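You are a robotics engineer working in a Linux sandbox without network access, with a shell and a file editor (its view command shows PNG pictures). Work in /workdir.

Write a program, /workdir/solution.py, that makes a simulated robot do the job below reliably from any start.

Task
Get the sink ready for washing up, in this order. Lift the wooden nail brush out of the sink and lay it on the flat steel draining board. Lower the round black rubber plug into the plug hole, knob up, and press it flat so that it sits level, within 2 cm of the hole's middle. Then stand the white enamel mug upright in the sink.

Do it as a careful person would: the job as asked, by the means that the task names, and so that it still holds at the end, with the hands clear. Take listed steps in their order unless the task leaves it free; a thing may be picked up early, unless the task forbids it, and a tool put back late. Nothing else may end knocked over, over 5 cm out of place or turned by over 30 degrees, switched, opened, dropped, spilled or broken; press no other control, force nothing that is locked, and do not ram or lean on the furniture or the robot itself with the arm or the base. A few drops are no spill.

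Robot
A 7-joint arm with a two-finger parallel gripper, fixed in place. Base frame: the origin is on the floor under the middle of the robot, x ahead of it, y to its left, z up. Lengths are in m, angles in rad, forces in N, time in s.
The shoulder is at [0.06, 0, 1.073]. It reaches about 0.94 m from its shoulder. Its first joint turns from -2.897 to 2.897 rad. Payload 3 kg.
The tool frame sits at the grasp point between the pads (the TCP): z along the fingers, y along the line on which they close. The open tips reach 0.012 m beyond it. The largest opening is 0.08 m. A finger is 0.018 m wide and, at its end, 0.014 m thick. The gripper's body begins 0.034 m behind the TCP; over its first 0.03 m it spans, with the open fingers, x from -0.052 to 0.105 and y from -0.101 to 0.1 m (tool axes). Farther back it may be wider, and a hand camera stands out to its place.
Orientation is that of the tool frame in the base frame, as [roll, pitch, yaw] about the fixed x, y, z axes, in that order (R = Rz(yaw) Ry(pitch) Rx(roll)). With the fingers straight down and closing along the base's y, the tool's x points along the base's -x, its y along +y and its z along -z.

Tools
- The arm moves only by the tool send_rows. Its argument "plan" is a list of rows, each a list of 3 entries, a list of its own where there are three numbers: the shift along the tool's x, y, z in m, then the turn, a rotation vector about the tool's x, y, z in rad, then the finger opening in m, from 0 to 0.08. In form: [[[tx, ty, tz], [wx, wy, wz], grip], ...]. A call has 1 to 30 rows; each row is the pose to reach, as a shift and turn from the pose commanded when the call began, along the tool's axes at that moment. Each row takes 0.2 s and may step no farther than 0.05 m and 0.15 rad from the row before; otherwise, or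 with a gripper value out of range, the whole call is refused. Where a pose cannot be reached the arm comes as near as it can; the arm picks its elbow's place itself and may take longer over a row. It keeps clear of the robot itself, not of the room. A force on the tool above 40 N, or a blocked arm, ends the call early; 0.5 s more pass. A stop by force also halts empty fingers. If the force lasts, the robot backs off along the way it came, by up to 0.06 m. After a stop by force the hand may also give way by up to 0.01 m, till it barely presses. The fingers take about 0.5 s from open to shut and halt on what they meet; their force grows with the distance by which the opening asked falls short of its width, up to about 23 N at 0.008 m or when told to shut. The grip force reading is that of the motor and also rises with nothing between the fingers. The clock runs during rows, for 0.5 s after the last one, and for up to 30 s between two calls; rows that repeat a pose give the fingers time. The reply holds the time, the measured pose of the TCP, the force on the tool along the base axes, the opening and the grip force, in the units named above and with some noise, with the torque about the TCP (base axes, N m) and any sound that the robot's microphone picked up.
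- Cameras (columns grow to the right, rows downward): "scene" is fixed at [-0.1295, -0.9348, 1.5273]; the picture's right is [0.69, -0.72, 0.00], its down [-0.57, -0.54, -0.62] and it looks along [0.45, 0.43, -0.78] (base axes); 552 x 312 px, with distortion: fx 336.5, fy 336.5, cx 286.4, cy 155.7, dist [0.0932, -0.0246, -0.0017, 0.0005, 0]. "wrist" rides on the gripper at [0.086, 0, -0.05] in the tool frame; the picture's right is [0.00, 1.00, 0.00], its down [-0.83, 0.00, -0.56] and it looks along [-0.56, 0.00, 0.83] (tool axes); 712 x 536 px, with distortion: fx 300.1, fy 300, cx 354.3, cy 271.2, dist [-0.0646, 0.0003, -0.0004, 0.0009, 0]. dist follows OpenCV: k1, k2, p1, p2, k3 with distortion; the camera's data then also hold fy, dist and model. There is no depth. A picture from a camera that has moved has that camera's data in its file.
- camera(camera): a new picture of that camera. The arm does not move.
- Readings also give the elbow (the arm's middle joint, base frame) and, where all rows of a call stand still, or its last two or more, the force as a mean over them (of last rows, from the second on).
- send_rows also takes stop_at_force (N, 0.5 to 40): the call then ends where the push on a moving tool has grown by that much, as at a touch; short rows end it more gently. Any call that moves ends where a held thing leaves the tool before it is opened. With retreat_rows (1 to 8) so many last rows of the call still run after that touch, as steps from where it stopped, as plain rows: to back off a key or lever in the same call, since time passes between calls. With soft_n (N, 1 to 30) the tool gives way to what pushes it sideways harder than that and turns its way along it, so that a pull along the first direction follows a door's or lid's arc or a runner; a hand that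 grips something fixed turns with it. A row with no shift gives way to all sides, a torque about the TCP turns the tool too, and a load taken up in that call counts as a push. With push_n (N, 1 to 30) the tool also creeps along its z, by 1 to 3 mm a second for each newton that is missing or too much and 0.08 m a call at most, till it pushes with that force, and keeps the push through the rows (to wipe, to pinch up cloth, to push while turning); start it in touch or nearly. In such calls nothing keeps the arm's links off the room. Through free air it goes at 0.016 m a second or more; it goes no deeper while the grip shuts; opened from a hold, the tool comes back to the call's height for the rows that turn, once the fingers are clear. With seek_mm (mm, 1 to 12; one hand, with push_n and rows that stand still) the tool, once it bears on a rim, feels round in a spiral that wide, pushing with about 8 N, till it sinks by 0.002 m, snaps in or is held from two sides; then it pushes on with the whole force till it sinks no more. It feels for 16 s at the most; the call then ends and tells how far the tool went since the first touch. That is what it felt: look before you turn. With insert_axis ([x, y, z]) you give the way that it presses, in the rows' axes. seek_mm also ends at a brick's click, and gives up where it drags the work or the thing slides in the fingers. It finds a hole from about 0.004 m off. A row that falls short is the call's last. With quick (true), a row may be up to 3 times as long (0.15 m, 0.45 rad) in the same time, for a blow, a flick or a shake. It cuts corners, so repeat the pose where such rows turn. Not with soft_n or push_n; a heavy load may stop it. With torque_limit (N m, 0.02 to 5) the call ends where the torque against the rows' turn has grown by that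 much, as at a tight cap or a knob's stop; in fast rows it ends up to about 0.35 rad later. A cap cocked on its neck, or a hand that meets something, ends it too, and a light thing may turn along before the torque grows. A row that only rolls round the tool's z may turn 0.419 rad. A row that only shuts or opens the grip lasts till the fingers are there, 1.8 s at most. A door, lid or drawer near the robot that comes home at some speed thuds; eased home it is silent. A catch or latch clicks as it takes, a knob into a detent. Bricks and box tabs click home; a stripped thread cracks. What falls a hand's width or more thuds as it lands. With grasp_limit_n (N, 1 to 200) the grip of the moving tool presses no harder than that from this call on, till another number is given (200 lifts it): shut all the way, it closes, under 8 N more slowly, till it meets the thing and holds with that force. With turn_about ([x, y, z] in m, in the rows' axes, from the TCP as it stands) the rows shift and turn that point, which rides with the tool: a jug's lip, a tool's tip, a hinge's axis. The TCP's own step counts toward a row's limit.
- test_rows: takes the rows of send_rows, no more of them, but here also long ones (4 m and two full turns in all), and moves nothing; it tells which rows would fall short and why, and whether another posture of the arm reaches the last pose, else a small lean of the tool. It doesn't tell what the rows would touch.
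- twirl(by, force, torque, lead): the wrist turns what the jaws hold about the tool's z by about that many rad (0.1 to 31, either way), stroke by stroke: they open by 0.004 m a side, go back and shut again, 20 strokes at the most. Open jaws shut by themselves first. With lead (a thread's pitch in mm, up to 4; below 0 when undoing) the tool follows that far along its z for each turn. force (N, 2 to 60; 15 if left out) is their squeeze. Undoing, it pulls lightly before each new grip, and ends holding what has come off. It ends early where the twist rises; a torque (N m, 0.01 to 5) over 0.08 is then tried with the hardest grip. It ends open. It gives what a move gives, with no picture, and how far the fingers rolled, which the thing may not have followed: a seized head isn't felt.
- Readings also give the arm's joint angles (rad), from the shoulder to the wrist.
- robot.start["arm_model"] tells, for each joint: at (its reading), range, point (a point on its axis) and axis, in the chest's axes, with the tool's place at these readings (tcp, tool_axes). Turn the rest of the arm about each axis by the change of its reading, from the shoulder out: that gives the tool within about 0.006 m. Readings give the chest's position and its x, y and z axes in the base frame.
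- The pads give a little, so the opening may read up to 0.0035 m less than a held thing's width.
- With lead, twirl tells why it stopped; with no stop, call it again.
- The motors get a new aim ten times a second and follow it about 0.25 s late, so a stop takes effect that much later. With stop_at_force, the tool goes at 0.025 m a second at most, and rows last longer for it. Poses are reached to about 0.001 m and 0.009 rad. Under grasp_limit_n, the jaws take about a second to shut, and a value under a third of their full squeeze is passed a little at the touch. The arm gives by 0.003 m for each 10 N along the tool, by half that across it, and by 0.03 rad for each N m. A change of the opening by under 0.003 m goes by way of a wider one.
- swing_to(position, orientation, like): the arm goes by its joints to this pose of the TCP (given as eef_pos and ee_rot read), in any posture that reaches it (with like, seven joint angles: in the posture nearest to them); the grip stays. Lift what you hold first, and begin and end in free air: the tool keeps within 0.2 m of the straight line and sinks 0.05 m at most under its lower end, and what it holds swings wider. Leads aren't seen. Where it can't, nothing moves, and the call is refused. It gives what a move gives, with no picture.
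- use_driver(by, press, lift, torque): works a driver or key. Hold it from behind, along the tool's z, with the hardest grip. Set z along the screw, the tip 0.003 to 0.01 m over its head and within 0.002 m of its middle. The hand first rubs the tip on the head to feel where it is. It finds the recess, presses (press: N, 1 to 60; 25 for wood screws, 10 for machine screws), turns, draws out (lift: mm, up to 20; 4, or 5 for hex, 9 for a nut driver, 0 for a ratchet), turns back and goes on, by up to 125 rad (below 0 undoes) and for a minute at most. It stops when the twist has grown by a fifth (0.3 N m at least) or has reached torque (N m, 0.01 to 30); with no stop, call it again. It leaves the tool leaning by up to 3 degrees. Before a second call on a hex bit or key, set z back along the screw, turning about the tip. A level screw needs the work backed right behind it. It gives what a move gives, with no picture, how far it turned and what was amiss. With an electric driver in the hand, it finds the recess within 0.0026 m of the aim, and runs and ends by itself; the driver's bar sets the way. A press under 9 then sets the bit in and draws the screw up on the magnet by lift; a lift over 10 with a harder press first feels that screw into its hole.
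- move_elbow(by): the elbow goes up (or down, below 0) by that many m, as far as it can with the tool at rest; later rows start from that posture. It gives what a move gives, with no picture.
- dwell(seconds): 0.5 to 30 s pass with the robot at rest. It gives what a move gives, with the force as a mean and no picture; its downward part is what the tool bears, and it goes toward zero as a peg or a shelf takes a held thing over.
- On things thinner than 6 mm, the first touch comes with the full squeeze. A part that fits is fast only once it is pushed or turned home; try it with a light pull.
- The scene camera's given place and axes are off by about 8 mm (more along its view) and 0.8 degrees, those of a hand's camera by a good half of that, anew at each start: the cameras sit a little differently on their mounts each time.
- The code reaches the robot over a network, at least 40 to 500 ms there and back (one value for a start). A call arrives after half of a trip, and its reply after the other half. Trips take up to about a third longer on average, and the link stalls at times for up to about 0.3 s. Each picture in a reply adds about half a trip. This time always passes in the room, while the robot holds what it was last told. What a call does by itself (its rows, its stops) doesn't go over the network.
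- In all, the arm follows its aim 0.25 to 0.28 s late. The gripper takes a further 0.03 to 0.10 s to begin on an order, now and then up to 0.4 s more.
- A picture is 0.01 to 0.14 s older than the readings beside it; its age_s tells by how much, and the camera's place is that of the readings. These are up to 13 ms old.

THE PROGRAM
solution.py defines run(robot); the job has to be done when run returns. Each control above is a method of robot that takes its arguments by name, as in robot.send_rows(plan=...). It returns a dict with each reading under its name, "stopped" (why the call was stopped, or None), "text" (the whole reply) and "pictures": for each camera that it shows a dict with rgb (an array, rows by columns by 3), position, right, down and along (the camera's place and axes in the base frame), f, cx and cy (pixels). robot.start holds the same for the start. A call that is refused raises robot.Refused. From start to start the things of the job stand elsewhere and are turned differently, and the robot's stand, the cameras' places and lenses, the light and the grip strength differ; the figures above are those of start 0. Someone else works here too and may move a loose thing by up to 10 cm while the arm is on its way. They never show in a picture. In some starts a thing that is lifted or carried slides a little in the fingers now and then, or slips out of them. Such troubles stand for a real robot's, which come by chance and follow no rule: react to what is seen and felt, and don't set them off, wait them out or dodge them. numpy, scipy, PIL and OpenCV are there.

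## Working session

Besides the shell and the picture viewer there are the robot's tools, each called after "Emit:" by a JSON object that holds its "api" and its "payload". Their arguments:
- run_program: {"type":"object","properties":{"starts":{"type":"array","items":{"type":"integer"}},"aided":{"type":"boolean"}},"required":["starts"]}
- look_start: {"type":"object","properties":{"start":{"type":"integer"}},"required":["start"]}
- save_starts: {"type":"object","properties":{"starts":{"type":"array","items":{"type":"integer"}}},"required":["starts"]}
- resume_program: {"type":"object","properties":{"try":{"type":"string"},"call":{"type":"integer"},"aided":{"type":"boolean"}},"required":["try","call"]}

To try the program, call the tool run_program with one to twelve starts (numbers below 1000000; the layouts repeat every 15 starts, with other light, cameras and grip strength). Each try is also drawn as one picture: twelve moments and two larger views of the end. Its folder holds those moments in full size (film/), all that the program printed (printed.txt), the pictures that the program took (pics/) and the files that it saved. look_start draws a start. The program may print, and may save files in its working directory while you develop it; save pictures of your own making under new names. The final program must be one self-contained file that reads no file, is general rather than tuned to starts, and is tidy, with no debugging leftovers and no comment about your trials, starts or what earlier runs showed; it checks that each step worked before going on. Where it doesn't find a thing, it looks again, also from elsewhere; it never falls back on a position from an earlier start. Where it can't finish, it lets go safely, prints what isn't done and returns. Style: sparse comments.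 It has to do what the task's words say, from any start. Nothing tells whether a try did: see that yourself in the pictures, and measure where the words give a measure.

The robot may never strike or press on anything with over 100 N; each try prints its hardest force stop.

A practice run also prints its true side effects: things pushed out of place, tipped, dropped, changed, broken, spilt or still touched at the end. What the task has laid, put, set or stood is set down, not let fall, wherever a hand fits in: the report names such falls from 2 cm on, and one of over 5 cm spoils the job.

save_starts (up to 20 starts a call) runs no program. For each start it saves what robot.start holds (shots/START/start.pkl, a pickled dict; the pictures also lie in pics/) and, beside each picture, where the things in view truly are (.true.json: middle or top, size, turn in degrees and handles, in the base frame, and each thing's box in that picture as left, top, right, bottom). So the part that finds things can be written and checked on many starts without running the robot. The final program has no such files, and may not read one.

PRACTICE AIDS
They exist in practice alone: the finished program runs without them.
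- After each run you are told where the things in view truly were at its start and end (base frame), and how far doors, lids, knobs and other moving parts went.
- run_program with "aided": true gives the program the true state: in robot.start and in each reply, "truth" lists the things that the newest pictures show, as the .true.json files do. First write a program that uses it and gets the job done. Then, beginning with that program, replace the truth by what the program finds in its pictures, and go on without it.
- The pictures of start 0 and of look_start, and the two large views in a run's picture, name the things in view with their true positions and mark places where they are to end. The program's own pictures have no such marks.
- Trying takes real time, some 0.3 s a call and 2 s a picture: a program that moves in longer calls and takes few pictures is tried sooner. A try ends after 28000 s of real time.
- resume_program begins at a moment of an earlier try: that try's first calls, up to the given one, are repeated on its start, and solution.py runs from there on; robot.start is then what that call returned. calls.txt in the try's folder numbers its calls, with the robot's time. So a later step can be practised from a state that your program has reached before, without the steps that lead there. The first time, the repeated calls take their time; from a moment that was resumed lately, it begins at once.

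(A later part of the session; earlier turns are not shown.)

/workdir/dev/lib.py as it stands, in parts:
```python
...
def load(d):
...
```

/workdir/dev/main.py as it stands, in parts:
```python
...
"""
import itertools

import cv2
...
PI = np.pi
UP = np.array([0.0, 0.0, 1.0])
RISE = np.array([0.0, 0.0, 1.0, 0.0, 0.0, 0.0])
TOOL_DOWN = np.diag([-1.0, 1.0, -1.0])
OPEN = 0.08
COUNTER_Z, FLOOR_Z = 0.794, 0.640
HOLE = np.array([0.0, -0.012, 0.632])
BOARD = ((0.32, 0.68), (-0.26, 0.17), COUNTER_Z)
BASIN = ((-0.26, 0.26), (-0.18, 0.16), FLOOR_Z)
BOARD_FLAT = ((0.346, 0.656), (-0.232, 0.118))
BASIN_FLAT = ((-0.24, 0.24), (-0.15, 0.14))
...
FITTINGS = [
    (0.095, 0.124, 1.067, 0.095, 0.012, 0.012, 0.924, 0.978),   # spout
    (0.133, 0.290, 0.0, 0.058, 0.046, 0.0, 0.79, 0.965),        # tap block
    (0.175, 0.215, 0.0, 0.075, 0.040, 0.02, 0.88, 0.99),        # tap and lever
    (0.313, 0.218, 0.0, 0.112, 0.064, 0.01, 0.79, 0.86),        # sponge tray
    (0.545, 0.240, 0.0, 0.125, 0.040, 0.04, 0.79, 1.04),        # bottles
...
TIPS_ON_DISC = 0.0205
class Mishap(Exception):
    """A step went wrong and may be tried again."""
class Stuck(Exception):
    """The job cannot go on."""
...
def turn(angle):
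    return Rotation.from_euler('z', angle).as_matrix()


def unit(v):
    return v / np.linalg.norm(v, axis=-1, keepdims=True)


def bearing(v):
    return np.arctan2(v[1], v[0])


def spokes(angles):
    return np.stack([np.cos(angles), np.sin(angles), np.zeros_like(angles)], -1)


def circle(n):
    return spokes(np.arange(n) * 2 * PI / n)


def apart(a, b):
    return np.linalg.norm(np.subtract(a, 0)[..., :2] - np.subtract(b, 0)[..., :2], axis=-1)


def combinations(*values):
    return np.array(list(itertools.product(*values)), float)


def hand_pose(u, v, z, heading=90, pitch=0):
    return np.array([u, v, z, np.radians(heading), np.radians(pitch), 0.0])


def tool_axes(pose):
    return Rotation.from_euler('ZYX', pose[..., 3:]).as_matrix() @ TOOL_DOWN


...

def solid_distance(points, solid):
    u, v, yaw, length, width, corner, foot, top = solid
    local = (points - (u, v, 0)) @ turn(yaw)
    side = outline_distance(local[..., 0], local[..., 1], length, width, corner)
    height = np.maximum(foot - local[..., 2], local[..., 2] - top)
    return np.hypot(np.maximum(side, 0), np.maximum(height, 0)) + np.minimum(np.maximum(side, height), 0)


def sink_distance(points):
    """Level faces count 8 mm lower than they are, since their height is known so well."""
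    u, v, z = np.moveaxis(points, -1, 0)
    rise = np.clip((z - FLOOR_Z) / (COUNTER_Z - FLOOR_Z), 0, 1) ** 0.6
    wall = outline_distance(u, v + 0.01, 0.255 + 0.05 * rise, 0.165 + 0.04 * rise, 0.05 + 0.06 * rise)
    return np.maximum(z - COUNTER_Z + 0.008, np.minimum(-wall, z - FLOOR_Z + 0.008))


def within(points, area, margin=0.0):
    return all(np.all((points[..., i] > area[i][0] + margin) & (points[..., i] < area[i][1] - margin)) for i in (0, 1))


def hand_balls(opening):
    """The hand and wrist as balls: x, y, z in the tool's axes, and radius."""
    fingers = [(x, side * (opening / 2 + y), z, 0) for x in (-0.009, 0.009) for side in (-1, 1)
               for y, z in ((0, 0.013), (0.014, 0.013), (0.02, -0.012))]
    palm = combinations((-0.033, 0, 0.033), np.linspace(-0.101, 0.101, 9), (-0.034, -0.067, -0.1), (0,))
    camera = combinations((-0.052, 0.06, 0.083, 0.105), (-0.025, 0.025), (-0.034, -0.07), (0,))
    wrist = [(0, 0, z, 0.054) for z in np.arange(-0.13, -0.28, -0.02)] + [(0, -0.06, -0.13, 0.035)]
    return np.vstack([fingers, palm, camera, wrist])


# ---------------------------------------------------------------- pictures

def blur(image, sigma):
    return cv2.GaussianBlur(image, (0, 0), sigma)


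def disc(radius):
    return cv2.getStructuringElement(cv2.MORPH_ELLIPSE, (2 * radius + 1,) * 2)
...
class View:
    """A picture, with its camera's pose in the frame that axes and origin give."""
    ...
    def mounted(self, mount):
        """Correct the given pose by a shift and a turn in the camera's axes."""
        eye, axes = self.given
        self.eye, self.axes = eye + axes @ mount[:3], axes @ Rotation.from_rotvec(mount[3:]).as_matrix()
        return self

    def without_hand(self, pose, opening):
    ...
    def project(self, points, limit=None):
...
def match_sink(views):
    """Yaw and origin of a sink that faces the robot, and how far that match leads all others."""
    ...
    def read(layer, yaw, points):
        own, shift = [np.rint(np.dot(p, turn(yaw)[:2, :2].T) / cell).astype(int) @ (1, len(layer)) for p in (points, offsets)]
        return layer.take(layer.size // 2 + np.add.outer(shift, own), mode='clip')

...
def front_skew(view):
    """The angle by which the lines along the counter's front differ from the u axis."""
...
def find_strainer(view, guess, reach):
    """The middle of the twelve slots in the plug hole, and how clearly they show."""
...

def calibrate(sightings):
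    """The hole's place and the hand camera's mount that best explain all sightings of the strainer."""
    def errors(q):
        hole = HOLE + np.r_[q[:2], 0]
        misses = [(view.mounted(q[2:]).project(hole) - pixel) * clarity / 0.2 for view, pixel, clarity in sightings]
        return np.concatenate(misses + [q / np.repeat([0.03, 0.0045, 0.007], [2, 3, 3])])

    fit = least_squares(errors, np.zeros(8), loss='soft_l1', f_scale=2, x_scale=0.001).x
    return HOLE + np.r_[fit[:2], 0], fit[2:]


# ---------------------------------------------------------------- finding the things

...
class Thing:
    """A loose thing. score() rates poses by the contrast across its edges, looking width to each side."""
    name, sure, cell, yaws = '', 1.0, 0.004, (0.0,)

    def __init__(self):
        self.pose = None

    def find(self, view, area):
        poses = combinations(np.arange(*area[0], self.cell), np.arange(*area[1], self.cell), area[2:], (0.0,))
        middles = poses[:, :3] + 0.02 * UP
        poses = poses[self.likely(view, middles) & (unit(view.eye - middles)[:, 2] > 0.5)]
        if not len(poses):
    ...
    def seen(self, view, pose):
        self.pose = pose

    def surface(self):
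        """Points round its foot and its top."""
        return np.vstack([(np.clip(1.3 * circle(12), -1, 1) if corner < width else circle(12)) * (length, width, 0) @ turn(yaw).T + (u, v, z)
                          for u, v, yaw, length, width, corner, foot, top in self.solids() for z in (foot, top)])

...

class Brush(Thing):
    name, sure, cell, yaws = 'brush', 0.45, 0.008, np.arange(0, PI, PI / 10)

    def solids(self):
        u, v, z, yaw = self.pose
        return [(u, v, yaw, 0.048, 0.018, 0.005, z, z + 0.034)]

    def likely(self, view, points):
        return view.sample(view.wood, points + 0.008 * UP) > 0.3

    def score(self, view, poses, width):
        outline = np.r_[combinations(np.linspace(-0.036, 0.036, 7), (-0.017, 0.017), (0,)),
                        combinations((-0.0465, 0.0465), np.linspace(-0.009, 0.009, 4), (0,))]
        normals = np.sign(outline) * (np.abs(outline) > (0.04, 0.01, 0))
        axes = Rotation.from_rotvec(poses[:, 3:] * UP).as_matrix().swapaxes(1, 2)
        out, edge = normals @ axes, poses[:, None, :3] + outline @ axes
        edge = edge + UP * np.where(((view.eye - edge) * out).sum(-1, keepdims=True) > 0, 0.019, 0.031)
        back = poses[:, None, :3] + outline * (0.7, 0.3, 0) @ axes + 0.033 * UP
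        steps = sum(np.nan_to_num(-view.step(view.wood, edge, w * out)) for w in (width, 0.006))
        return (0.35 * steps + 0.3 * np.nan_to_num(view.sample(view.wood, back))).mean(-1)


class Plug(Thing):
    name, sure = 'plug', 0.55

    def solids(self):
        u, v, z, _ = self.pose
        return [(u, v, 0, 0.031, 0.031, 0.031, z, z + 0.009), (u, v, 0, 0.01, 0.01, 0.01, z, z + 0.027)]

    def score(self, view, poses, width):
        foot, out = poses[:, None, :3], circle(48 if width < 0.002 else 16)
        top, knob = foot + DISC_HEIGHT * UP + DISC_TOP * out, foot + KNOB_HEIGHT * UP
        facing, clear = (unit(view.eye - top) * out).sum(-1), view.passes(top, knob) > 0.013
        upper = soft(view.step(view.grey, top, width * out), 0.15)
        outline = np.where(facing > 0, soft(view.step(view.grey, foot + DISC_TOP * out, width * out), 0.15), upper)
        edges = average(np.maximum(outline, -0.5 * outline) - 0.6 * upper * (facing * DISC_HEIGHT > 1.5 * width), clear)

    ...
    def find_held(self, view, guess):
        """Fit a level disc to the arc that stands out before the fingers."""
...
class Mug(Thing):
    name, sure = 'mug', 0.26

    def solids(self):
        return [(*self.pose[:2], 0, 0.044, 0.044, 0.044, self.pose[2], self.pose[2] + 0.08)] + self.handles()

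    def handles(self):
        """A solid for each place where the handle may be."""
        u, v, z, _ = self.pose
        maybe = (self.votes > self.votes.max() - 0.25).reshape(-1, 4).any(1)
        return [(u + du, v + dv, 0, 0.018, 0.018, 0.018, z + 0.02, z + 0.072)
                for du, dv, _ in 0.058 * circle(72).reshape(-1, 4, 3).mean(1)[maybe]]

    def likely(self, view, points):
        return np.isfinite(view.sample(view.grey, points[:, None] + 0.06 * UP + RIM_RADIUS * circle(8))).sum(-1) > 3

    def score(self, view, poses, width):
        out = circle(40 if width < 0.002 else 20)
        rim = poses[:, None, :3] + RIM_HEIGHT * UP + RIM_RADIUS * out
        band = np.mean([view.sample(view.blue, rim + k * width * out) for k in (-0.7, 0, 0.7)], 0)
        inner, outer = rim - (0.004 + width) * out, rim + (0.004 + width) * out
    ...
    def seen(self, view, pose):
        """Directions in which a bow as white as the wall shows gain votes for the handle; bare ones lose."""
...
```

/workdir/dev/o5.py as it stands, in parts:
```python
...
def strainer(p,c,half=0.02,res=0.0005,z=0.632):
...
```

```bash
cd /workdir/dev && python3 - <<'E'
s=open('main.py').read()
a=s.index("def calibrate");b=s.index("# ---------------------------------------------------------------- finding the things")
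s=s[:a]+'''def calibrate(sightings, guess):
    """The hole's place and the hand camera's mount that best explain all sightings of the strainer."""
    def errors(q):
        hole = guess + np.r_[q[:2], 0]
        misses = [(view.mounted(q[2:]).project(hole) - pixel) * clarity / 0.2 for view, pixel, clarity in sightings]
        return np.concatenate(misses + [q / np.repeat([0.1, 0.0045, 0.007], [2, 3, 3])])

    fit = least_squares(errors, np.zeros(8), x_scale=0.001).x
    fit = least_squares(errors, fit, loss='soft_l1', f_scale=2, x_scale=0.001).x
    return guess + np.r_[fit[:2], 0], fit[2:]


'''+s[b:]
s=s.replace("import itertools\n","import heapq\nimport itertools\n")
s=s.replace('''def solid_distance''','''def around(place, reach):
    return (place[0] - reach, place[0] + reach), (place[1] - reach, place[1] + reach), place[2]


def solid_distance''')
s=s.replace("    return np.linalg.norm(np.subtract(a, 0)[..., :2] - np.subtract(b, 0)[..., :2], axis=-1)","    return np.linalg.norm(a[..., :2] - b[..., :2], axis=-1)")
a=s.index("def hand_balls");b=s.index("# ---------------------------------------------------------------- pictures")
s=s[:a]+'''def hand_balls(opening):
    """The fingers (the first twelve), palm, camera and wrist as balls: x, y, z in the tool's axes, and radius."""
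    fingers = [(x, side * (opening / 2 + y), z, 0) for x in (-0.009, 0.009) for side in (-1, 1)
               for y, z in ((0, 0.013), (0.014, 0.013), (0.02, -0.012))]
    palm = combinations((-0.033, 0.033), np.linspace(-0.101, 0.101, 9), (-0.034, -0.067, -0.1), (0,))
    ends = combinations((0,), (-0.101, 0.101), (-0.034, -0.067, -0.1), (0,))
    camera = combinations((-0.052, 0.07, 0.105), (-0.025, 0.025), (-0.034, -0.07), (0,))
    wrist = [(0, 0, z, 0.054) for z in np.arange(-0.13, -0.28, -0.028)] + [(0, -0.06, -0.13, 0.035)]
    return np.vstack([fingers, palm, ends, camera, wrist])


def strides(a, b):
    """The way between two hand poses in m, a turn counted by how far it carries the palm's ends."""
    return np.linalg.norm((b - a) * (1, 1, 1, 0.12, 0.2, 0.2), axis=-1)


'''+s[b:]
a=s.index("    def surface(self)");b=s.index("class Brush")
s=s[:a]+'''    def handles(self):
        return []

    def solids(self):
        return [] if self.pose is None else self.body() + self.handles()

    def surface(self):
        """Points round its foot and its top."""
        ring = circle(12)
        return np.vstack([(ring if corner >= width else np.clip(2 * ring, -1, 1)) * (length, width, 0) @ turn(yaw).T + (u, v, z)
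                          for u, v, yaw, length, width, corner, foot, top in self.solids() for z in (foot, top)])


'''+s[b:]
s=s.replace('''    def __init__(self):
        self.pose = None
''','''    def __init__(self, area):
        self.pose, self.area = None, area
''')
s=s.replace('''    name, sure, cell, yaws = '', 1.0, 0.004, (0.0,)
''','''    cell, yaws, hover = 0.004, (0.0,), 0.045
''')
s=s.replace('''    name, sure, cell, yaws = 'brush', 0.45, 0.008, np.arange(0, PI, PI / 10)

    def solids(self):
        u, v, z, yaw = self.pose
        return [(u, v, yaw, 0.048, 0.018, 0.005, z, z + 0.034)]
''','''    name, sure, opening, widths = 'brush', 0.42, 0.068, (0.028, 0.041)
    cell, yaws = 0.008, np.arange(0, PI, PI / 10)

    def body(self):
        u, v, z, yaw = self.pose
        return [(u, v, yaw, 0.048, 0.018, 0.005, z, z + 0.034)]

    def grasps(self):
        """Hand poses across its width, and what each costs."""
        flip, skew, pitch, roll, shift, rise = combinations(
            (-PI, 0, PI, 2 * PI), both_ways(0.3, 0.6), both_ways(0.17, 0.33, 0.48), both_ways(0.17, 0.3),
            both_ways(0.015), (0, 0.006)).T
        places = self.pose[:3] + np.outer(shift, spokes(self.pose[3])) + np.outer(0.025 + rise, UP)
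        costs = 2 * abs(skew) + 1.2 * abs(pitch) + 2.5 * abs(roll) + 20 * abs(shift) + 30 * rise
        return np.c_[places, self.pose[3] + flip + skew, pitch, roll], costs
''')
s=s.replace('''    name, sure = 'plug', 0.55

    def solids(self):
        u, v, z, _ = self.pose
        return [(u, v, 0, 0.031, 0.031, 0.031, z, z + 0.009), (u, v, 0, 0.01, 0.01, 0.01, z, z + 0.027)]
''','''    name, sure, opening, widths = 'plug', 0.55, 0.032, (0.0155, 0.022)

    def body(self):
        u, v, z, _ = self.pose
        return [(u, v, 0, 0.031, 0.031, 0.031, z, z + 0.007), (u, v, 0, 0.01, 0.01, 0.01, z, z + 0.027)]

    def grasps(self):
        """Hand poses on its knob, and what each costs."""
        heading, pitch = combinations(np.radians(np.arange(-45, 270, 15)), both_ways(0.17, 0.33)).T
        places = np.tile(self.pose[:3] + TIPS_ON_DISC * UP, (len(heading), 1))
        return np.c_[places, heading, pitch, 0 * pitch], 4 * abs(pitch)

    def find(self, view, area):
        pose, score = super().find(view, area)
        if area is BASIN and pose is not None and apart(pose, HOLE) < 0.03:
            return super().find(view, around(HOLE + 0.004 * UP, 0.035))
        return pose, score
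''')
s=s.replace('''    name, sure = 'mug', 0.26

    def solids(self):
        return [(*self.pose[:2], 0, 0.044, 0.044, 0.044, self.pose[2], self.pose[2] + 0.08)] + self.handles()
''','''    name, sure, opening, widths = 'mug', 0.26, 0.034, (0.0012, 0.009)
    hover = 0.055

    def body(self):
        u, v, z, _ = self.pose
        return [(u, v, 0, 0.044, 0.044, 0.044, z, z + 0.08)]

    def grasps(self):
        """Hand poses that pinch the rim, cheapest where there is surely no handle."""
        side, flip, pitch, rise = combinations(range(0, 72, 3), PI * np.arange(-2.5, 2), both_ways(0.17, 0.33), (0, 0.005)).T
        votes = np.max([np.roll(self.votes, k) for k in range(-5, 6)], 0)
        doubt = (votes - votes.min()) / (np.ptp(votes) + 1e-6)
        angle = side * 2 * PI / 72
        places = self.pose[:3] + 0.04 * spokes(angle) + np.outer(0.063 + rise, UP)
        return np.c_[places, angle + flip, pitch, 0 * pitch], doubt[side.astype(int)] + 2 * abs(pitch) + 40 * rise
''')
s=s.replace('''def hand_pose''','''def both_ways(*values):
    return (0, *values, *np.negative(values))


def hand_pose''')
s+='''

# ---------------------------------------------------------------- moving

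class Arm:
    """Moves the hand clear of the sink, its fittings and the loose things."""

    def __init__(self, robot, things):
        self.robot, self.things, self.reply = robot, things, robot.start
        self.axes, self.origin = np.eye(3), np.zeros(3)
        self.command = OPEN
        self.held, self.offset, self.load = None, None, np.zeros((0, 4))

    @property
    def shoulder(self):
        start = self.robot.start
        return self.axes.T @ (np.add(start['chest position'], start['arm_model']['point'][1]) - self.origin)

    @property
    def pose(self):
        place = self.axes.T @ (np.array(self.reply['eef_pos']) - self.origin)
        axes = self.axes.T @ Rotation.from_euler('xyz', self.reply['ee_rot']).as_matrix()
        heading, pitch, roll = Rotation.from_matrix(axes @ TOOL_DOWN).as_euler('ZYX')
        easiest = self.easiest_heading(place)
        return np.r_[place, easiest + (heading - easiest + PI) % (2 * PI) - PI, pitch, roll]

    def easiest_heading(self, places):
        """The heading at which the last joint is in the middle of its range."""
        return bearing((places - self.shoulder).T) - np.mean(self.robot.start['arm_model']['range'][6])

    def clearance(self, poses, opening=None, target=None):
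        """The least gap at each pose, the reach that is left included. The fingers may touch the target's body."""
        balls = np.vstack([hand_balls(self.reply['opening'] if opening is None else opening), self.load])
        axes = tool_axes(poses)
        along = axes[:, :, 2]
        side = unit(np.cross(along, self.shoulder - poses[:, :3]))
        wrist = poses[:, :3] - 0.207 * along + 0.088 * np.cross(side, along)
        points = np.concatenate([poses[:, None, :3] + balls[:, :3] @ axes.swapaxes(1, 2),
                                 np.stack([wrist + k * side for k in (-0.07, 0, 0.07)], 1)], 1)
        gaps = sink_distance(points)
        low, high = points.min((0, 1)), points.max((0, 1))
        for solid in FITTINGS + [s for thing in self.things if thing is not self.held for s in thing.solids()]:
            if solid_distance((low + high) / 2, solid) < np.linalg.norm(high - low) / 2 + 0.08:
                first = 12 if target and solid in target.body() else 0
                gaps[:, first:] = np.minimum(gaps[:, first:], solid_distance(points[:, first:], solid))
        reach = 0.712 - np.linalg.norm(wrist - self.shoulder, axis=1)
        return np.minimum((gaps - np.r_[balls[:, 3], [0.055] * 3]).min(1), reach)

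    def choose(self, poses, costs, hover, opening=None, target=None):
        """The cheapest pose with room for the hand at it and above it, else the roomiest."""
        usable = np.abs(poses[:, 3] - self.easiest_heading(poses[:, :3])) < np.radians(140)
        costs = costs + 0.1 * np.abs(poses[:, 3] - PI / 2) + 0.05 * np.abs(poses[:, 3] - self.pose[3])
        poses = poses[usable][np.argsort(costs[usable])]
        best, best_gap = None, 0.002
        for batch in np.array_split(poses, len(poses) // 100 + 1) if len(poses) else []:
            gaps = np.min([self.clearance(batch + k * RISE, opening, target) for k in (0.004, hover / 2, hover)], 0)
            if gaps.max() > 0.0115:
                return batch[np.argmax(gaps > 0.0115)]
            if gaps.max() > best_gap + 0.001:
                best, best_gap = batch[gaps.argmax()], gaps.max()
        if best is None:
            raise Mishap('there is no room for the hand')
        return best

    def route(self, goal, margin):
        """A* over a few waypoints that the two ends suggest; None if there is no way."""
        ends = np.array([self.pose, goal])
        end_gaps = self.clearance(ends)

        def roomy(poses):
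            allowed = (end_gaps + 0.1 * strides(ends, poses[:, None])).min(1)
            return self.clearance(poses) > np.minimum(allowed, margin) - 0.002

        spots = [tuple(end[:2]) for end in ends] + [(end[0], v) for end in ends for v in (-0.06, -0.12)]
        if ends[:, 2].min() < COUNTER_Z:
            spots += [(-0.02, -0.06), (0.14, -0.07)]
        heights = [*ends[:, 2], 0.74, 0.86, 0.92, 0.98, 1.05]
        turns = [tuple(end[3:]) for end in ends] + [(PI / 2, 0, 0)]
        nodes = np.array([(*spot, z, *angles) for spot in spots for z in heights for angles in turns if z > ends[:, 2].min() - 0.01])
        nodes = nodes[np.unique(np.round(nodes / (0.02, 0.02, 0.02, 0.2, 0.1, 0.1)), axis=0, return_index=True)[1]]
        nodes = np.vstack([ends, nodes[roomy(nodes)]])
        left = strides(nodes, goal) + 0.06 * (np.arange(len(nodes)) != 1)
        queue, done = [(0.0, 0.0, [0])], set()
        while queue:
            _, cost, path = heapq.heappop(queue)
            if path[-1] in done:
                continue
            if len(path) > 1:
                a, b = nodes[path[-2:]]
                if not roomy(np.linspace(a, b, int(strides(a, b) / 0.015) + 2)).all():
                    continue
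            if path[-1] == 1:
                return nodes[path[1:]]
            done.add(path[-1])
            further = cost + strides(nodes, nodes[path[-1]]) + 0.06
            for k in set(range(len(nodes))) - done:
                heapq.heappush(queue, (further[k] + 1.3 * left[k], further[k], path + [k]))
        return None

    def send(self, rows, **options):
        """Returns whether a touch that was asked for ended the rows."""
        try:
            self.reply = self.robot.send_rows(plan=rows, **options)
        except self.robot.Refused as refusal:
            raise Mishap(f'a move was refused: {refusal}')
        stopped = self.reply['stopped'] or ''
        if self.held and ('left the tool' in stopped or self.reply['opening'] < self.held.widths[0]):
            lost = self.held
            self.let_go()
            lost.pose = None
            raise Mishap(f'the {lost.name} slipped out of the fingers')
        if stopped and 'as was asked' not in stopped and 'left the tool' not in stopped:
            raise Mishap(stopped)
        return 'as was asked' in stopped

    def glide(self, goal, pace=0.028, guard=None):
        """Go straight, pace m a row; with guard, stop at that force and return True."""
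        start = self.pose
        count = int(max(np.linalg.norm(goal[:3] - start[:3]) / pace, np.linalg.norm(goal[3:] - start[3:]) / 0.085)) + 1
        if count > 28:
            return self.glide((start + goal) / 2, pace, guard) or self.glide(goal, pace, guard)
        share = np.arange(1, count + 1) / count
        if guard is None:
            share -= 0.38 * np.sin(2 * PI * share) / (2 * PI)
        poses, axes = start + np.outer(np.r_[share, 1], goal - start), tool_axes(start)
        rows = [[((pose[:3] - start[:3]) @ axes).tolist(), Rotation.from_matrix(axes.T @ tool_axes(pose)).as_rotvec().tolist(),
                 self.command] for pose in poses]
        touched = self.send(rows, **({} if guard is None else {'stop_at_force': guard}))
        if guard is None and strides(self.pose, goal) > 0.015:
            raise Mishap('the arm fell short of its aim')
        return touched

    def move(self, goal):
        path = self.route(goal, 0.02)
        if path is None:
            path = self.route(goal, 0.008)
        if path is None:
            raise Mishap('there is no clear way for the hand')
        for pose in path:
            self.glide(pose)

    def settle(self, goal):
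        for _ in range(4):
            if strides(self.pose, goal) > 0.0005:
                self.glide(goal)

    def lift(self, height):
        self.glide(self.pose + height * RISE, pace=0.012)

    def touch_down(self, expected, force=3.5, pace=0.0015):
        """Lower till the hand bears on something; returns how far above the expected pose that is."""
        for _ in range(5):
            before = self.pose[2]
            touched = self.glide(expected - 0.008 * RISE, pace, force)
            above = self.pose[2] - expected[2]
            if not touched or above < 0.002 or before - self.pose[2] < 0.001:
                break
        return above

    def grip(self, opening):
        self.command = opening
        self.send([[[0, 0, 0], [0, 0, 0], opening]] * 2)

    def hold(self, thing):
        """From now on the thing rides with the hand."""
        pose = self.pose
        points = (thing.surface() - pose[:3]) @ tool_axes(pose)
        self.held, self.load = thing, np.c_[points, np.zeros(len(points))]
        self.offset = (thing.pose[:3] - pose[:3]) @ turn(pose[3])

    def held_place(self):
        return self.pose[:3] + turn(self.pose[3]) @ self.offset

    def holding_at(self, place, heading):
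        """The hand pose that brings the held thing to the place."""
        return np.r_[place - turn(heading) @ self.offset, heading, self.pose[4], 0.0]

    def let_go(self):
        thing, place = self.held, self.held_place()
        thing.area = BASIN if place[0] < BOARD[0][0] else BOARD
        thing.pose = np.r_[place, self.pose[3]]
        self.held, self.load = None, np.zeros((0, 4))
        self.grip(thing.opening)


# ---------------------------------------------------------------- the job

SURVEY = hand_pose(0.2, -0.18, 1.08)
LOOKOUTS = {
    BOARD: [hand_pose(0.5, -0.15, 1.05), hand_pose(0.42, -0.06, 1.0, 30), hand_pose(0.56, -0.12, 1.0, 150),
            hand_pose(0.48, -0.02, 1.0, 90), hand_pose(0.56, -0.2, 0.96, 90)],
    BASIN: [hand_pose(0.0, -0.11, 0.9), hand_pose(0.1, -0.07, 0.8, 110), hand_pose(-0.1, -0.07, 0.8, 70),
            hand_pose(-0.03, -0.06, 0.79, 180), hand_pose(-0.02, -0.06, 0.79, 10)],
}
BESIDE_HOLE = np.array([0.09, -0.055, FLOOR_Z])


class Job:
    def __init__(self, robot):
        self.robot = robot
        self.brush, self.plug, self.mug = Brush(BASIN), Plug(BOARD), Mug(BOARD)
        self.arm = Arm(robot, [self.brush, self.plug, self.mug])
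        self.sightings, self.mount = [], np.zeros(6)

    def picture(self, camera='wrist'):
        return self.robot.camera(camera=camera)['pictures'][camera]

    def view(self, picture):
        return View(picture, self.arm.axes, self.arm.origin).mounted(self.mount)

    def look(self, picture=None):
        return self.view(picture or self.picture()).without_hand(self.arm.pose, self.arm.reply['opening'])

    def sight_hole(self, picture, reach=0.02):
        """Each sight of the strainer refines the sink's place and the camera's mount."""
        arm, view = self.arm, self.look(picture)
        place, clarity = find_strainer(view, HOLE, reach)
        if clarity < 0.22:
            return False
        self.sightings.append((View(picture), view.project(place), clarity))
        hole, self.mount = calibrate(self.sightings, arm.origin + arm.axes @ place)
        arm.origin = hole - arm.axes @ HOLE
        return True

    def spot(self, thing, view, area=None):
        area = area or thing.area
        pose, score = thing.find(view, area)
        if pose is None:
            return False
        expected = thing.pose is not None and apart(pose, thing.pose) < 0.01
        if score < thing.sure * (0.75 if expected else 1):
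            return False
        thing.area = area
        thing.seen(view, pose)
        return True

    def search(self, thing):
        """Look for it where it last was and then in the other part of the sink, from several sides."""
        areas = sorted(LOOKOUTS, key=lambda area: area is not thing.area)
        self.arm.grip(OPEN)
        for k in range(len(LOOKOUTS[BOARD])):
            for area in areas:
                try:
                    self.arm.move(LOOKOUTS[area][k])
                except Mishap:
                    continue
                if self.spot(thing, self.look(), area):
                    return
        raise Stuck(f'the {thing.name} is nowhere to be seen')

    def survey(self):
        arm, start = self.arm, self.arm.pose
        views = [View(picture) for picture in self.robot.start['pictures'].values()]
        for swing in (0.7, -0.7, 1.4, None):
            yaw, origin, lead = match_sink(views)
            if lead > 0.12:
                break
            if swing is None:
                raise Stuck('the sink is nowhere to be seen')
            arm.glide(np.r_[start[:3], arm.easiest_heading(start[:3]) + swing, 0, 0])
            views += [View(self.picture()), View(self.picture('scene'))]
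        arm.axes, arm.origin = turn(yaw), origin

        arm.move(SURVEY)
        picture = self.picture()
        arm.axes = arm.axes @ turn(front_skew(self.look(picture)))
        for lookout in (hand_pose(0.0, -0.16, 1.0), hand_pose(0.05, -0.14, 0.95, 120), None):
            if self.sight_hole(picture, reach=0.08):
                break
            if lookout is None:
                raise Stuck('the plug hole is nowhere to be seen')
            arm.move(lookout)
            picture = self.picture()

        views = [self.look(picture)]
        arm.move(LOOKOUTS[BOARD][0])
        views.append(self.look())
        for thing in (self.plug, self.mug):
            if not any([self.spot(thing, view) for view in views]):
                self.search(thing)

        for pose in (LOOKOUTS[BASIN][0], hand_pose(-0.02, -0.07, 0.78, 20), hand_pose(0.0, -0.07, 0.78, 170)):
            arm.move(pose)
            picture = self.picture()
            self.sight_hole(picture)
            self.spot(self.brush, self.look(picture))

    def pick(self, thing):
        arm = self.arm
        if thing.pose is None:
            self.search(thing)
        arm.grip(OPEN)
        for _ in range(6):
            believed = thing.pose
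            grasp = arm.choose(*thing.grasps(), thing.hover, thing.opening, thing)
            arm.move(grasp + (thing.hover + 0.08 * max(-grasp[4], 0)) * RISE)
            if not self.spot(thing, self.look()):
                self.search(thing)
            elif apart(thing.pose, believed) < 0.008 and abs(np.sin(thing.pose[3] - believed[3])) < 0.15:
                break
        else:
            raise Mishap(f'the {thing.name} does not stay in one place')

        grasp = arm.choose(*thing.grasps(), thing.hover, thing.opening, thing)
        arm.grip(thing.opening)
        arm.move(grasp + thing.hover * RISE)
        if thing is self.plug:
            arm.settle(grasp + 0.025 * RISE)
            blocked = abs(arm.touch_down(grasp)) > 0.007
            arm.settle(arm.pose + 0.0015 * RISE)
        else:
            blocked = arm.glide(grasp, 0.004, guard=4) and arm.glide(grasp, 0.002, guard=4)
        if blocked:
            raise Mishap(f'the fingers met something on the way down to the {thing.name}')
        arm.grip(0.0)
        if not thing.widths[0] < arm.reply['opening'] < thing.widths[1]:
            raise Mishap(f'the fingers missed the {thing.name}')

        if thing is not self.mug:
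            across = spokes(arm.pose[3] + PI / 2)
            thing.pose = np.r_[thing.pose[:3] - across * ((thing.pose[:3] - arm.pose[:3]) @ across), arm.pose[3]]
        arm.hold(thing)
        arm.lift(0.035)

    def free_spot(self, area):
        """A hand pose that stands the held thing on the flat of the area, well away from the rest."""
        arm = self.arm
        flat, favourite = (BOARD_FLAT, (0.42, -0.04)) if area is BOARD else (BASIN_FLAT, (0.14, -0.04))
        others = [s for thing in arm.things if thing is not arm.held for s in thing.solids()]
        others.append((*HOLE[:2], 0, 0.045, 0.045, 0.045, HOLE[2], FLOOR_Z + 0.03))
        poses, costs = [], []
        for u, v, heading in combinations(np.arange(*flat[0], 0.02), np.arange(*flat[1], 0.02), np.radians((0, 45, 90, 135, 180))):
            pose = arm.holding_at((u, v, area[2]), heading)
            points = pose[:3] + arm.load[:, :3] @ tool_axes(pose).T
            if within(points, flat, 0.015):
                gap = min(solid_distance(points, solid).min() for solid in others)
                if gap > 0.02:
                    poses.append(pose)
                    costs.append(8 * max(0.07 - gap, 0) + 2 * np.hypot(u - favourite[0], v - favourite[1]))
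        return arm.choose(np.reshape(poses, (-1, 6)), np.array(costs), 0.06)

    def put_down(self, pose):
        arm, thing = self.arm, self.arm.held
        arm.move(pose + 0.03 * RISE)
        above = arm.touch_down(pose, pace=0.002)
        if above > 0.002:
            above = arm.touch_down(pose, force=7)
        if above > 0.018:
            arm.lift(0.03)
            raise Mishap(f'something is in the way under the {thing.name}')
        arm.let_go()
        thing.pose[2] = thing.area[2]
        arm.lift(thing.hover)
        arm.grip(OPEN)
        if not self.spot(thing, self.look()):
            self.search(thing)

    def lay_brush(self):
        self.pick(self.brush)
        self.put_down(self.free_spot(BOARD))
        if not self.brush_is_laid():
            raise Mishap('the brush did not stay on the draining board')

    def brush_is_laid(self):
        return self.brush.area is BOARD and within(self.brush.surface(), BOARD_FLAT)

    def bring_plug(self):
        """End beside the hole with the plug level in the fingers; if it has shifted, stand it down and take it anew."""
        arm, plug = self.arm, self.plug
        for last in (False, False, True):
            self.pick(plug)
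            arm.move(arm.holding_at(BESIDE_HOLE + 0.04 * UP, PI / 2))
            picture = self.picture()
            self.sight_hole(picture)
            foot, fit = plug.find_held(self.view(picture), arm.held_place())
            if abs(arm.pose[4]) < 0.05 and (last or fit > 0.72 and apart(foot, arm.held_place()) < 0.0018):
                if apart(foot, arm.held_place()) < 0.003:
                    arm.offset = (foot - arm.pose[:3]) @ turn(arm.pose[3])
                return
            self.put_down(arm.holding_at(BESIDE_HOLE, PI / 2))
        raise Mishap('the plug cannot be held level')

    def fit_plug(self):
        arm = self.arm
        self.bring_plug()
        arm.move(np.r_[arm.holding_at(HOLE + 0.07 * UP, PI / 2)[:4], 0, 0])
        self.sight_hole(self.picture())
        for shift in 0.0015 * np.r_[[(0, 0, 0)], circle(4)]:
            seat = np.r_[arm.holding_at(HOLE + shift, PI / 2)[:4], 0, 0]
            arm.settle(seat + 0.016 * RISE)
            if arm.touch_down(seat, force=3, pace=0.001) < 0.005:
                break
        arm.let_go()

        pressed = np.r_[arm.pose[:2], HOLE[2] + TIPS_ON_DISC, arm.pose[3:]]
        proud = arm.touch_down(pressed, force=14, pace=0.001)
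        arm.lift(0.06)
        arm.grip(OPEN)
        view = self.look()
        if abs(proud) > 0.002 or not self.plug_is_seated(view):
            if not self.spot(self.plug, view):
                self.plug.pose = None
            raise Mishap('the plug does not sit flat in the hole')

    def plug_is_seated(self, view):
        pose, score = self.plug.find(view, around(HOLE, 0.02))
        return pose is not None and score > 0.35 and apart(pose, HOLE) < 0.004

    def stand_mug(self):
        self.pick(self.mug)
        self.put_down(self.free_spot(BASIN))
        if self.mug.area is not BASIN:
            raise Mishap('the mug is not in the sink')

    def recover(self):
        """Leave the hand empty and a little above where it was."""
        arm = self.arm
        if arm.held:
            area = BASIN if arm.held_place()[0] < BOARD[0][0] else BOARD
            self.put_down(self.free_spot(area))
        else:
            arm.grip(max(arm.command, min(arm.reply['opening'] + 0.025, OPEN)))
            if arm.clearance(arm.pose[None] + 0.05 * RISE)[0] > min(arm.clearance(arm.pose[None])[0], 0.005):
                arm.lift(0.05)

    def attempt(self, step):
        for _ in range(6):
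            try:
                return step()
            except Mishap as mishap:
                print(f'Trying again: {mishap}.')
            try:
                self.recover()
            except Mishap as mishap:
                if self.arm.held:
                    raise Stuck(mishap)
        raise Stuck('it went wrong too often')


def run(robot):
    job = Job(robot)
    steps = [job.survey, job.lay_brush, job.fit_plug, job.stand_mug]
    for step in steps:
        job.attempt(step)
    job.arm.move(SURVEY)
'''
open('main.py','w').write(s)
E
cat > debug.py <<'E'


import pickle, time
_run = run
def run(robot):
    log, T, J = [('start', robot.start, None)], {}, {}
    def note(rep):
        for x in rep.get('truth', []) or []: T[x['name']] = x
    note(robot.start)
    out = open('trace.txt', 'w')
    def say(*a): print('%6.1f' % J['j'].arm.reply['time_s'], *a, file=out, flush=True)
    def true(name):
        x = T.get({'brush': 'nail brush', 'plug': 'sink plug', 'mug': 'enamel mug'}[name]); arm = J['j'].arm
        if not x: return None, 0
        c = np.array(x['centre']) - (0.016 * spokes(np.radians(x['yaw'])) if name == 'mug' else 0)
        return arm.axes.T @ (c - arm.origin), x['tilt']
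    def wrap(cls, name, after):
        f = cls.__dict__[name]
        def g(self, *a, **k):
            t = time.process_time(); r = f(self, *a, **k); after(self, a, k, r, time.process_time() - t); return r
        setattr(cls, name, g); undo.append((cls, name, f))
    undo = []
    P = lambda p: np.r_[np.round(p[:3], 4), np.round(np.degrees(p[3:]), 1)].tolist()
    wrap(Job, '__init__', lambda s, a, k, r, t: J.update(j=s))
    def picture(self, camera='wrist'):
        rep = self.robot.camera(camera=camera); note(rep)
        log.append((camera, rep, dict(pose=self.arm.pose, opening=self.arm.reply['opening'], axes=self.arm.axes, origin=self.arm.origin, mount=self.mount)))
        say('pic', len(log) - 1); return rep['pictures'][camera]
    undo.append((Job, 'picture', Job.picture)); Job.picture = picture
    wrap(Arm, 'glide', lambda s, a, k, r, t: say('glide', P(a[0]), 'err', ((s.pose - a[0]) * 1000).round(1).tolist(), 'TOUCH' if r else '', s.reply['contact_force'], s.reply['opening']))
    wrap(Arm, 'grip', lambda s, a, k, r, t: say('grip', a[0], s.reply['opening'], s.reply['grasp_force']))
    wrap(Arm, 'route', lambda s, a, k, r, t: (t > 0.5 or r is None) and say('route', a[1], None if r is None else len(r), 'cpu %.1f' % t))
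    wrap(Arm, 'choose', lambda s, a, k, r, t: say('choose', P(r), 'cpu %.1f' % t))
    wrap(Arm, 'touch_down', lambda s, a, k, r, t: say('touch_down above %.1f' % (r * 1000)))
    def found(s, a, k, r, t):
        c, tilt = true(s.name)
        say('find', s.name, None if r[0] is None else P(r[0]), '%.2f' % r[1], '' if c is None or r[0] is None else 'terr %s tilt %s' % (((r[0][:2] - c[:2]) * 1000).round(1), tilt), 'cpu %.1f' % t)
    wrap(Thing, 'find', found)
    def heldf(s, a, k, r, t):
        c, tilt = true('plug')
        say('held', ((r[0] - a[1]) * 1000).round(1), '%.2f' % r[1], '' if c is None else 'terr %s tilt %s' % (((r[0] - c + 0.0135 * UP) * 1000).round(1), tilt))
    wrap(Plug, 'find_held', heldf)
    def sighted(s, a, k, r, t):
        x = T.get('plug hole')
        say('hole', r, '%.2f' % s.sightings[-1][2] if r else '', (s.mount * 1000).round(1), '' if not x else 'terr %s' % ((HOLE - s.arm.axes.T @ (np.array(x['top']) - s.arm.origin)) * 1000).round(1))
    wrap(Job, 'sight_hole', sighted)
    wrap(Job, 'recover', lambda s, a, k, r, t: say('recovered'))
    try:
        _run(robot)
    finally:
        for c, n, f in undo: setattr(c, n, f)
        pickle.dump(log, open('log.pkl', 'wb'))
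E
cat main.py debug.py > ../solution.py; python3 -c "import main"; python3 -m pyflakes main.py 2>&1 | head
```

```text
python3.13: No module named pyflakes
```

Emit:
{"api": "run_program", "payload": {"starts": [0,5], "aided": true}}

```text
start 0: the program ran to its end; ended at 142 s after 76 calls; force stops 0; side effects: none; picture: runs/007_start0/film.png
truly, at the start (base frame, m): nail brush middle [0.585, -0.379, 0.657], turned -135.0 degrees; draining board top [0.191, -0.693, 0.794], turned -135.0 degrees; sink plug middle [0.177, -0.594, 0.808], turned -135.0 degrees; plug hole top [0.577, -0.371, 0.632], turned -135.0 degrees; enamel mug middle [0.09, -0.709, 0.834], turned -62.0 degrees; sink top [0.585, -0.379, 0.64], turned -135.0 degrees
truly, at the end (base frame, m): nail brush middle [0.321, -0.662, 0.811], turned 135.0 degrees; draining board top [0.191, -0.693, 0.794], turned -135.0 degrees; sink plug middle [0.576, -0.371, 0.646], turned -90.0 degrees; plug hole top [0.577, -0.371, 0.632], turned -135.0 degrees; enamel mug middle [0.457, -0.457, 0.68], turned -49.0 degrees; sink top [0.585, -0.379, 0.64], turned -135.0 degrees; tap spout middle [0.603, -0.532, 0.961], turned to 0.0 degrees (shut 0.0, open 40.0); tap lever middle [0.578, -0.664, 0.928], turned to -0.0 degrees (shut 0.0, open 80.0)
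truly, parts that move: tap spout turns from 0 (shut) to 40 (open) degrees: 0 at the start, 0 to 0 on the way, 0 at the end; tap lever turns from 0 (shut) to 80 (open) degrees: -0 at the start, -0 to -0 on the way, -0 at the end; sink drawer slides from 0 (shut) to 330 (open) mm: 0 at the start, 0 to 0 on the way, 0 at the end; hand gel pump slides from 0 (shut) to 12 (open) mm: -0 at the start, -0 to -0 on the way, -0 at the end; foam soap pump slides from 0 (shut) to 14 (open) mm: -0 at the start, -0 to -0 on the way, -0 at the end

start 5: the program ran to its end; ended at 156 s after 80 calls; force stops 0; side effects: none; picture: runs/007_start5/film.png
truly, at the start (base frame, m): nail brush middle [0.732, 0.096, 0.657], turned -90.0 degrees; draining board top [0.675, -0.405, 0.794], turned -90.0 degrees; sink plug middle [0.595, -0.345, 0.808], turned -90.0 degrees; plug hole top [0.72, 0.096, 0.632], turned -90.0 degrees; enamel mug middle [0.709, -0.452, 0.834], turned -86.0 degrees; sink top [0.732, 0.096, 0.64], turned -90.0 degrees
truly, at the end (base frame, m): nail brush middle [0.536, -0.49, 0.811], turned -89.0 degrees; draining board top [0.675, -0.405, 0.794], turned -90.0 degrees; sink plug middle [0.72, 0.096, 0.646], turned -90.0 degrees; plug hole top [0.72, 0.096, 0.632], turned -90.0 degrees; enamel mug middle [0.673, -0.055, 0.68], turned -40.0 degrees; sink top [0.732, 0.096, 0.64], turned -90.0 degrees; tap spout middle [0.852, 0.0, 0.961], turned to 0.0 degrees (shut 0.0, open 40.0); tap lever middle [0.928, -0.111, 0.928], turned to -0.0 degrees (shut 0.0, open 80.0)
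truly, parts that move: tap spout turns from 0 (shut) to 40 (open) degrees: 0 at the start, 0 to 0 on the way, 0 at the end; tap lever turns from 0 (shut) to 80 (open) degrees: -0 at the start, -0 to -0 on the way, -0 at the end; sink drawer slides from 0 (shut) to 330 (open) mm: 0 at the start, 0 to 0 on the way, 0 at the end; hand gel pump slides from 0 (shut) to 12 (open) mm: -0 at the start, -0 to -0 on the way, -0 at the end; foam soap pump slides from 0 (shut) to 14 (open) mm: -0 at the start, -0 to -0 on the way, -0 at the end
```

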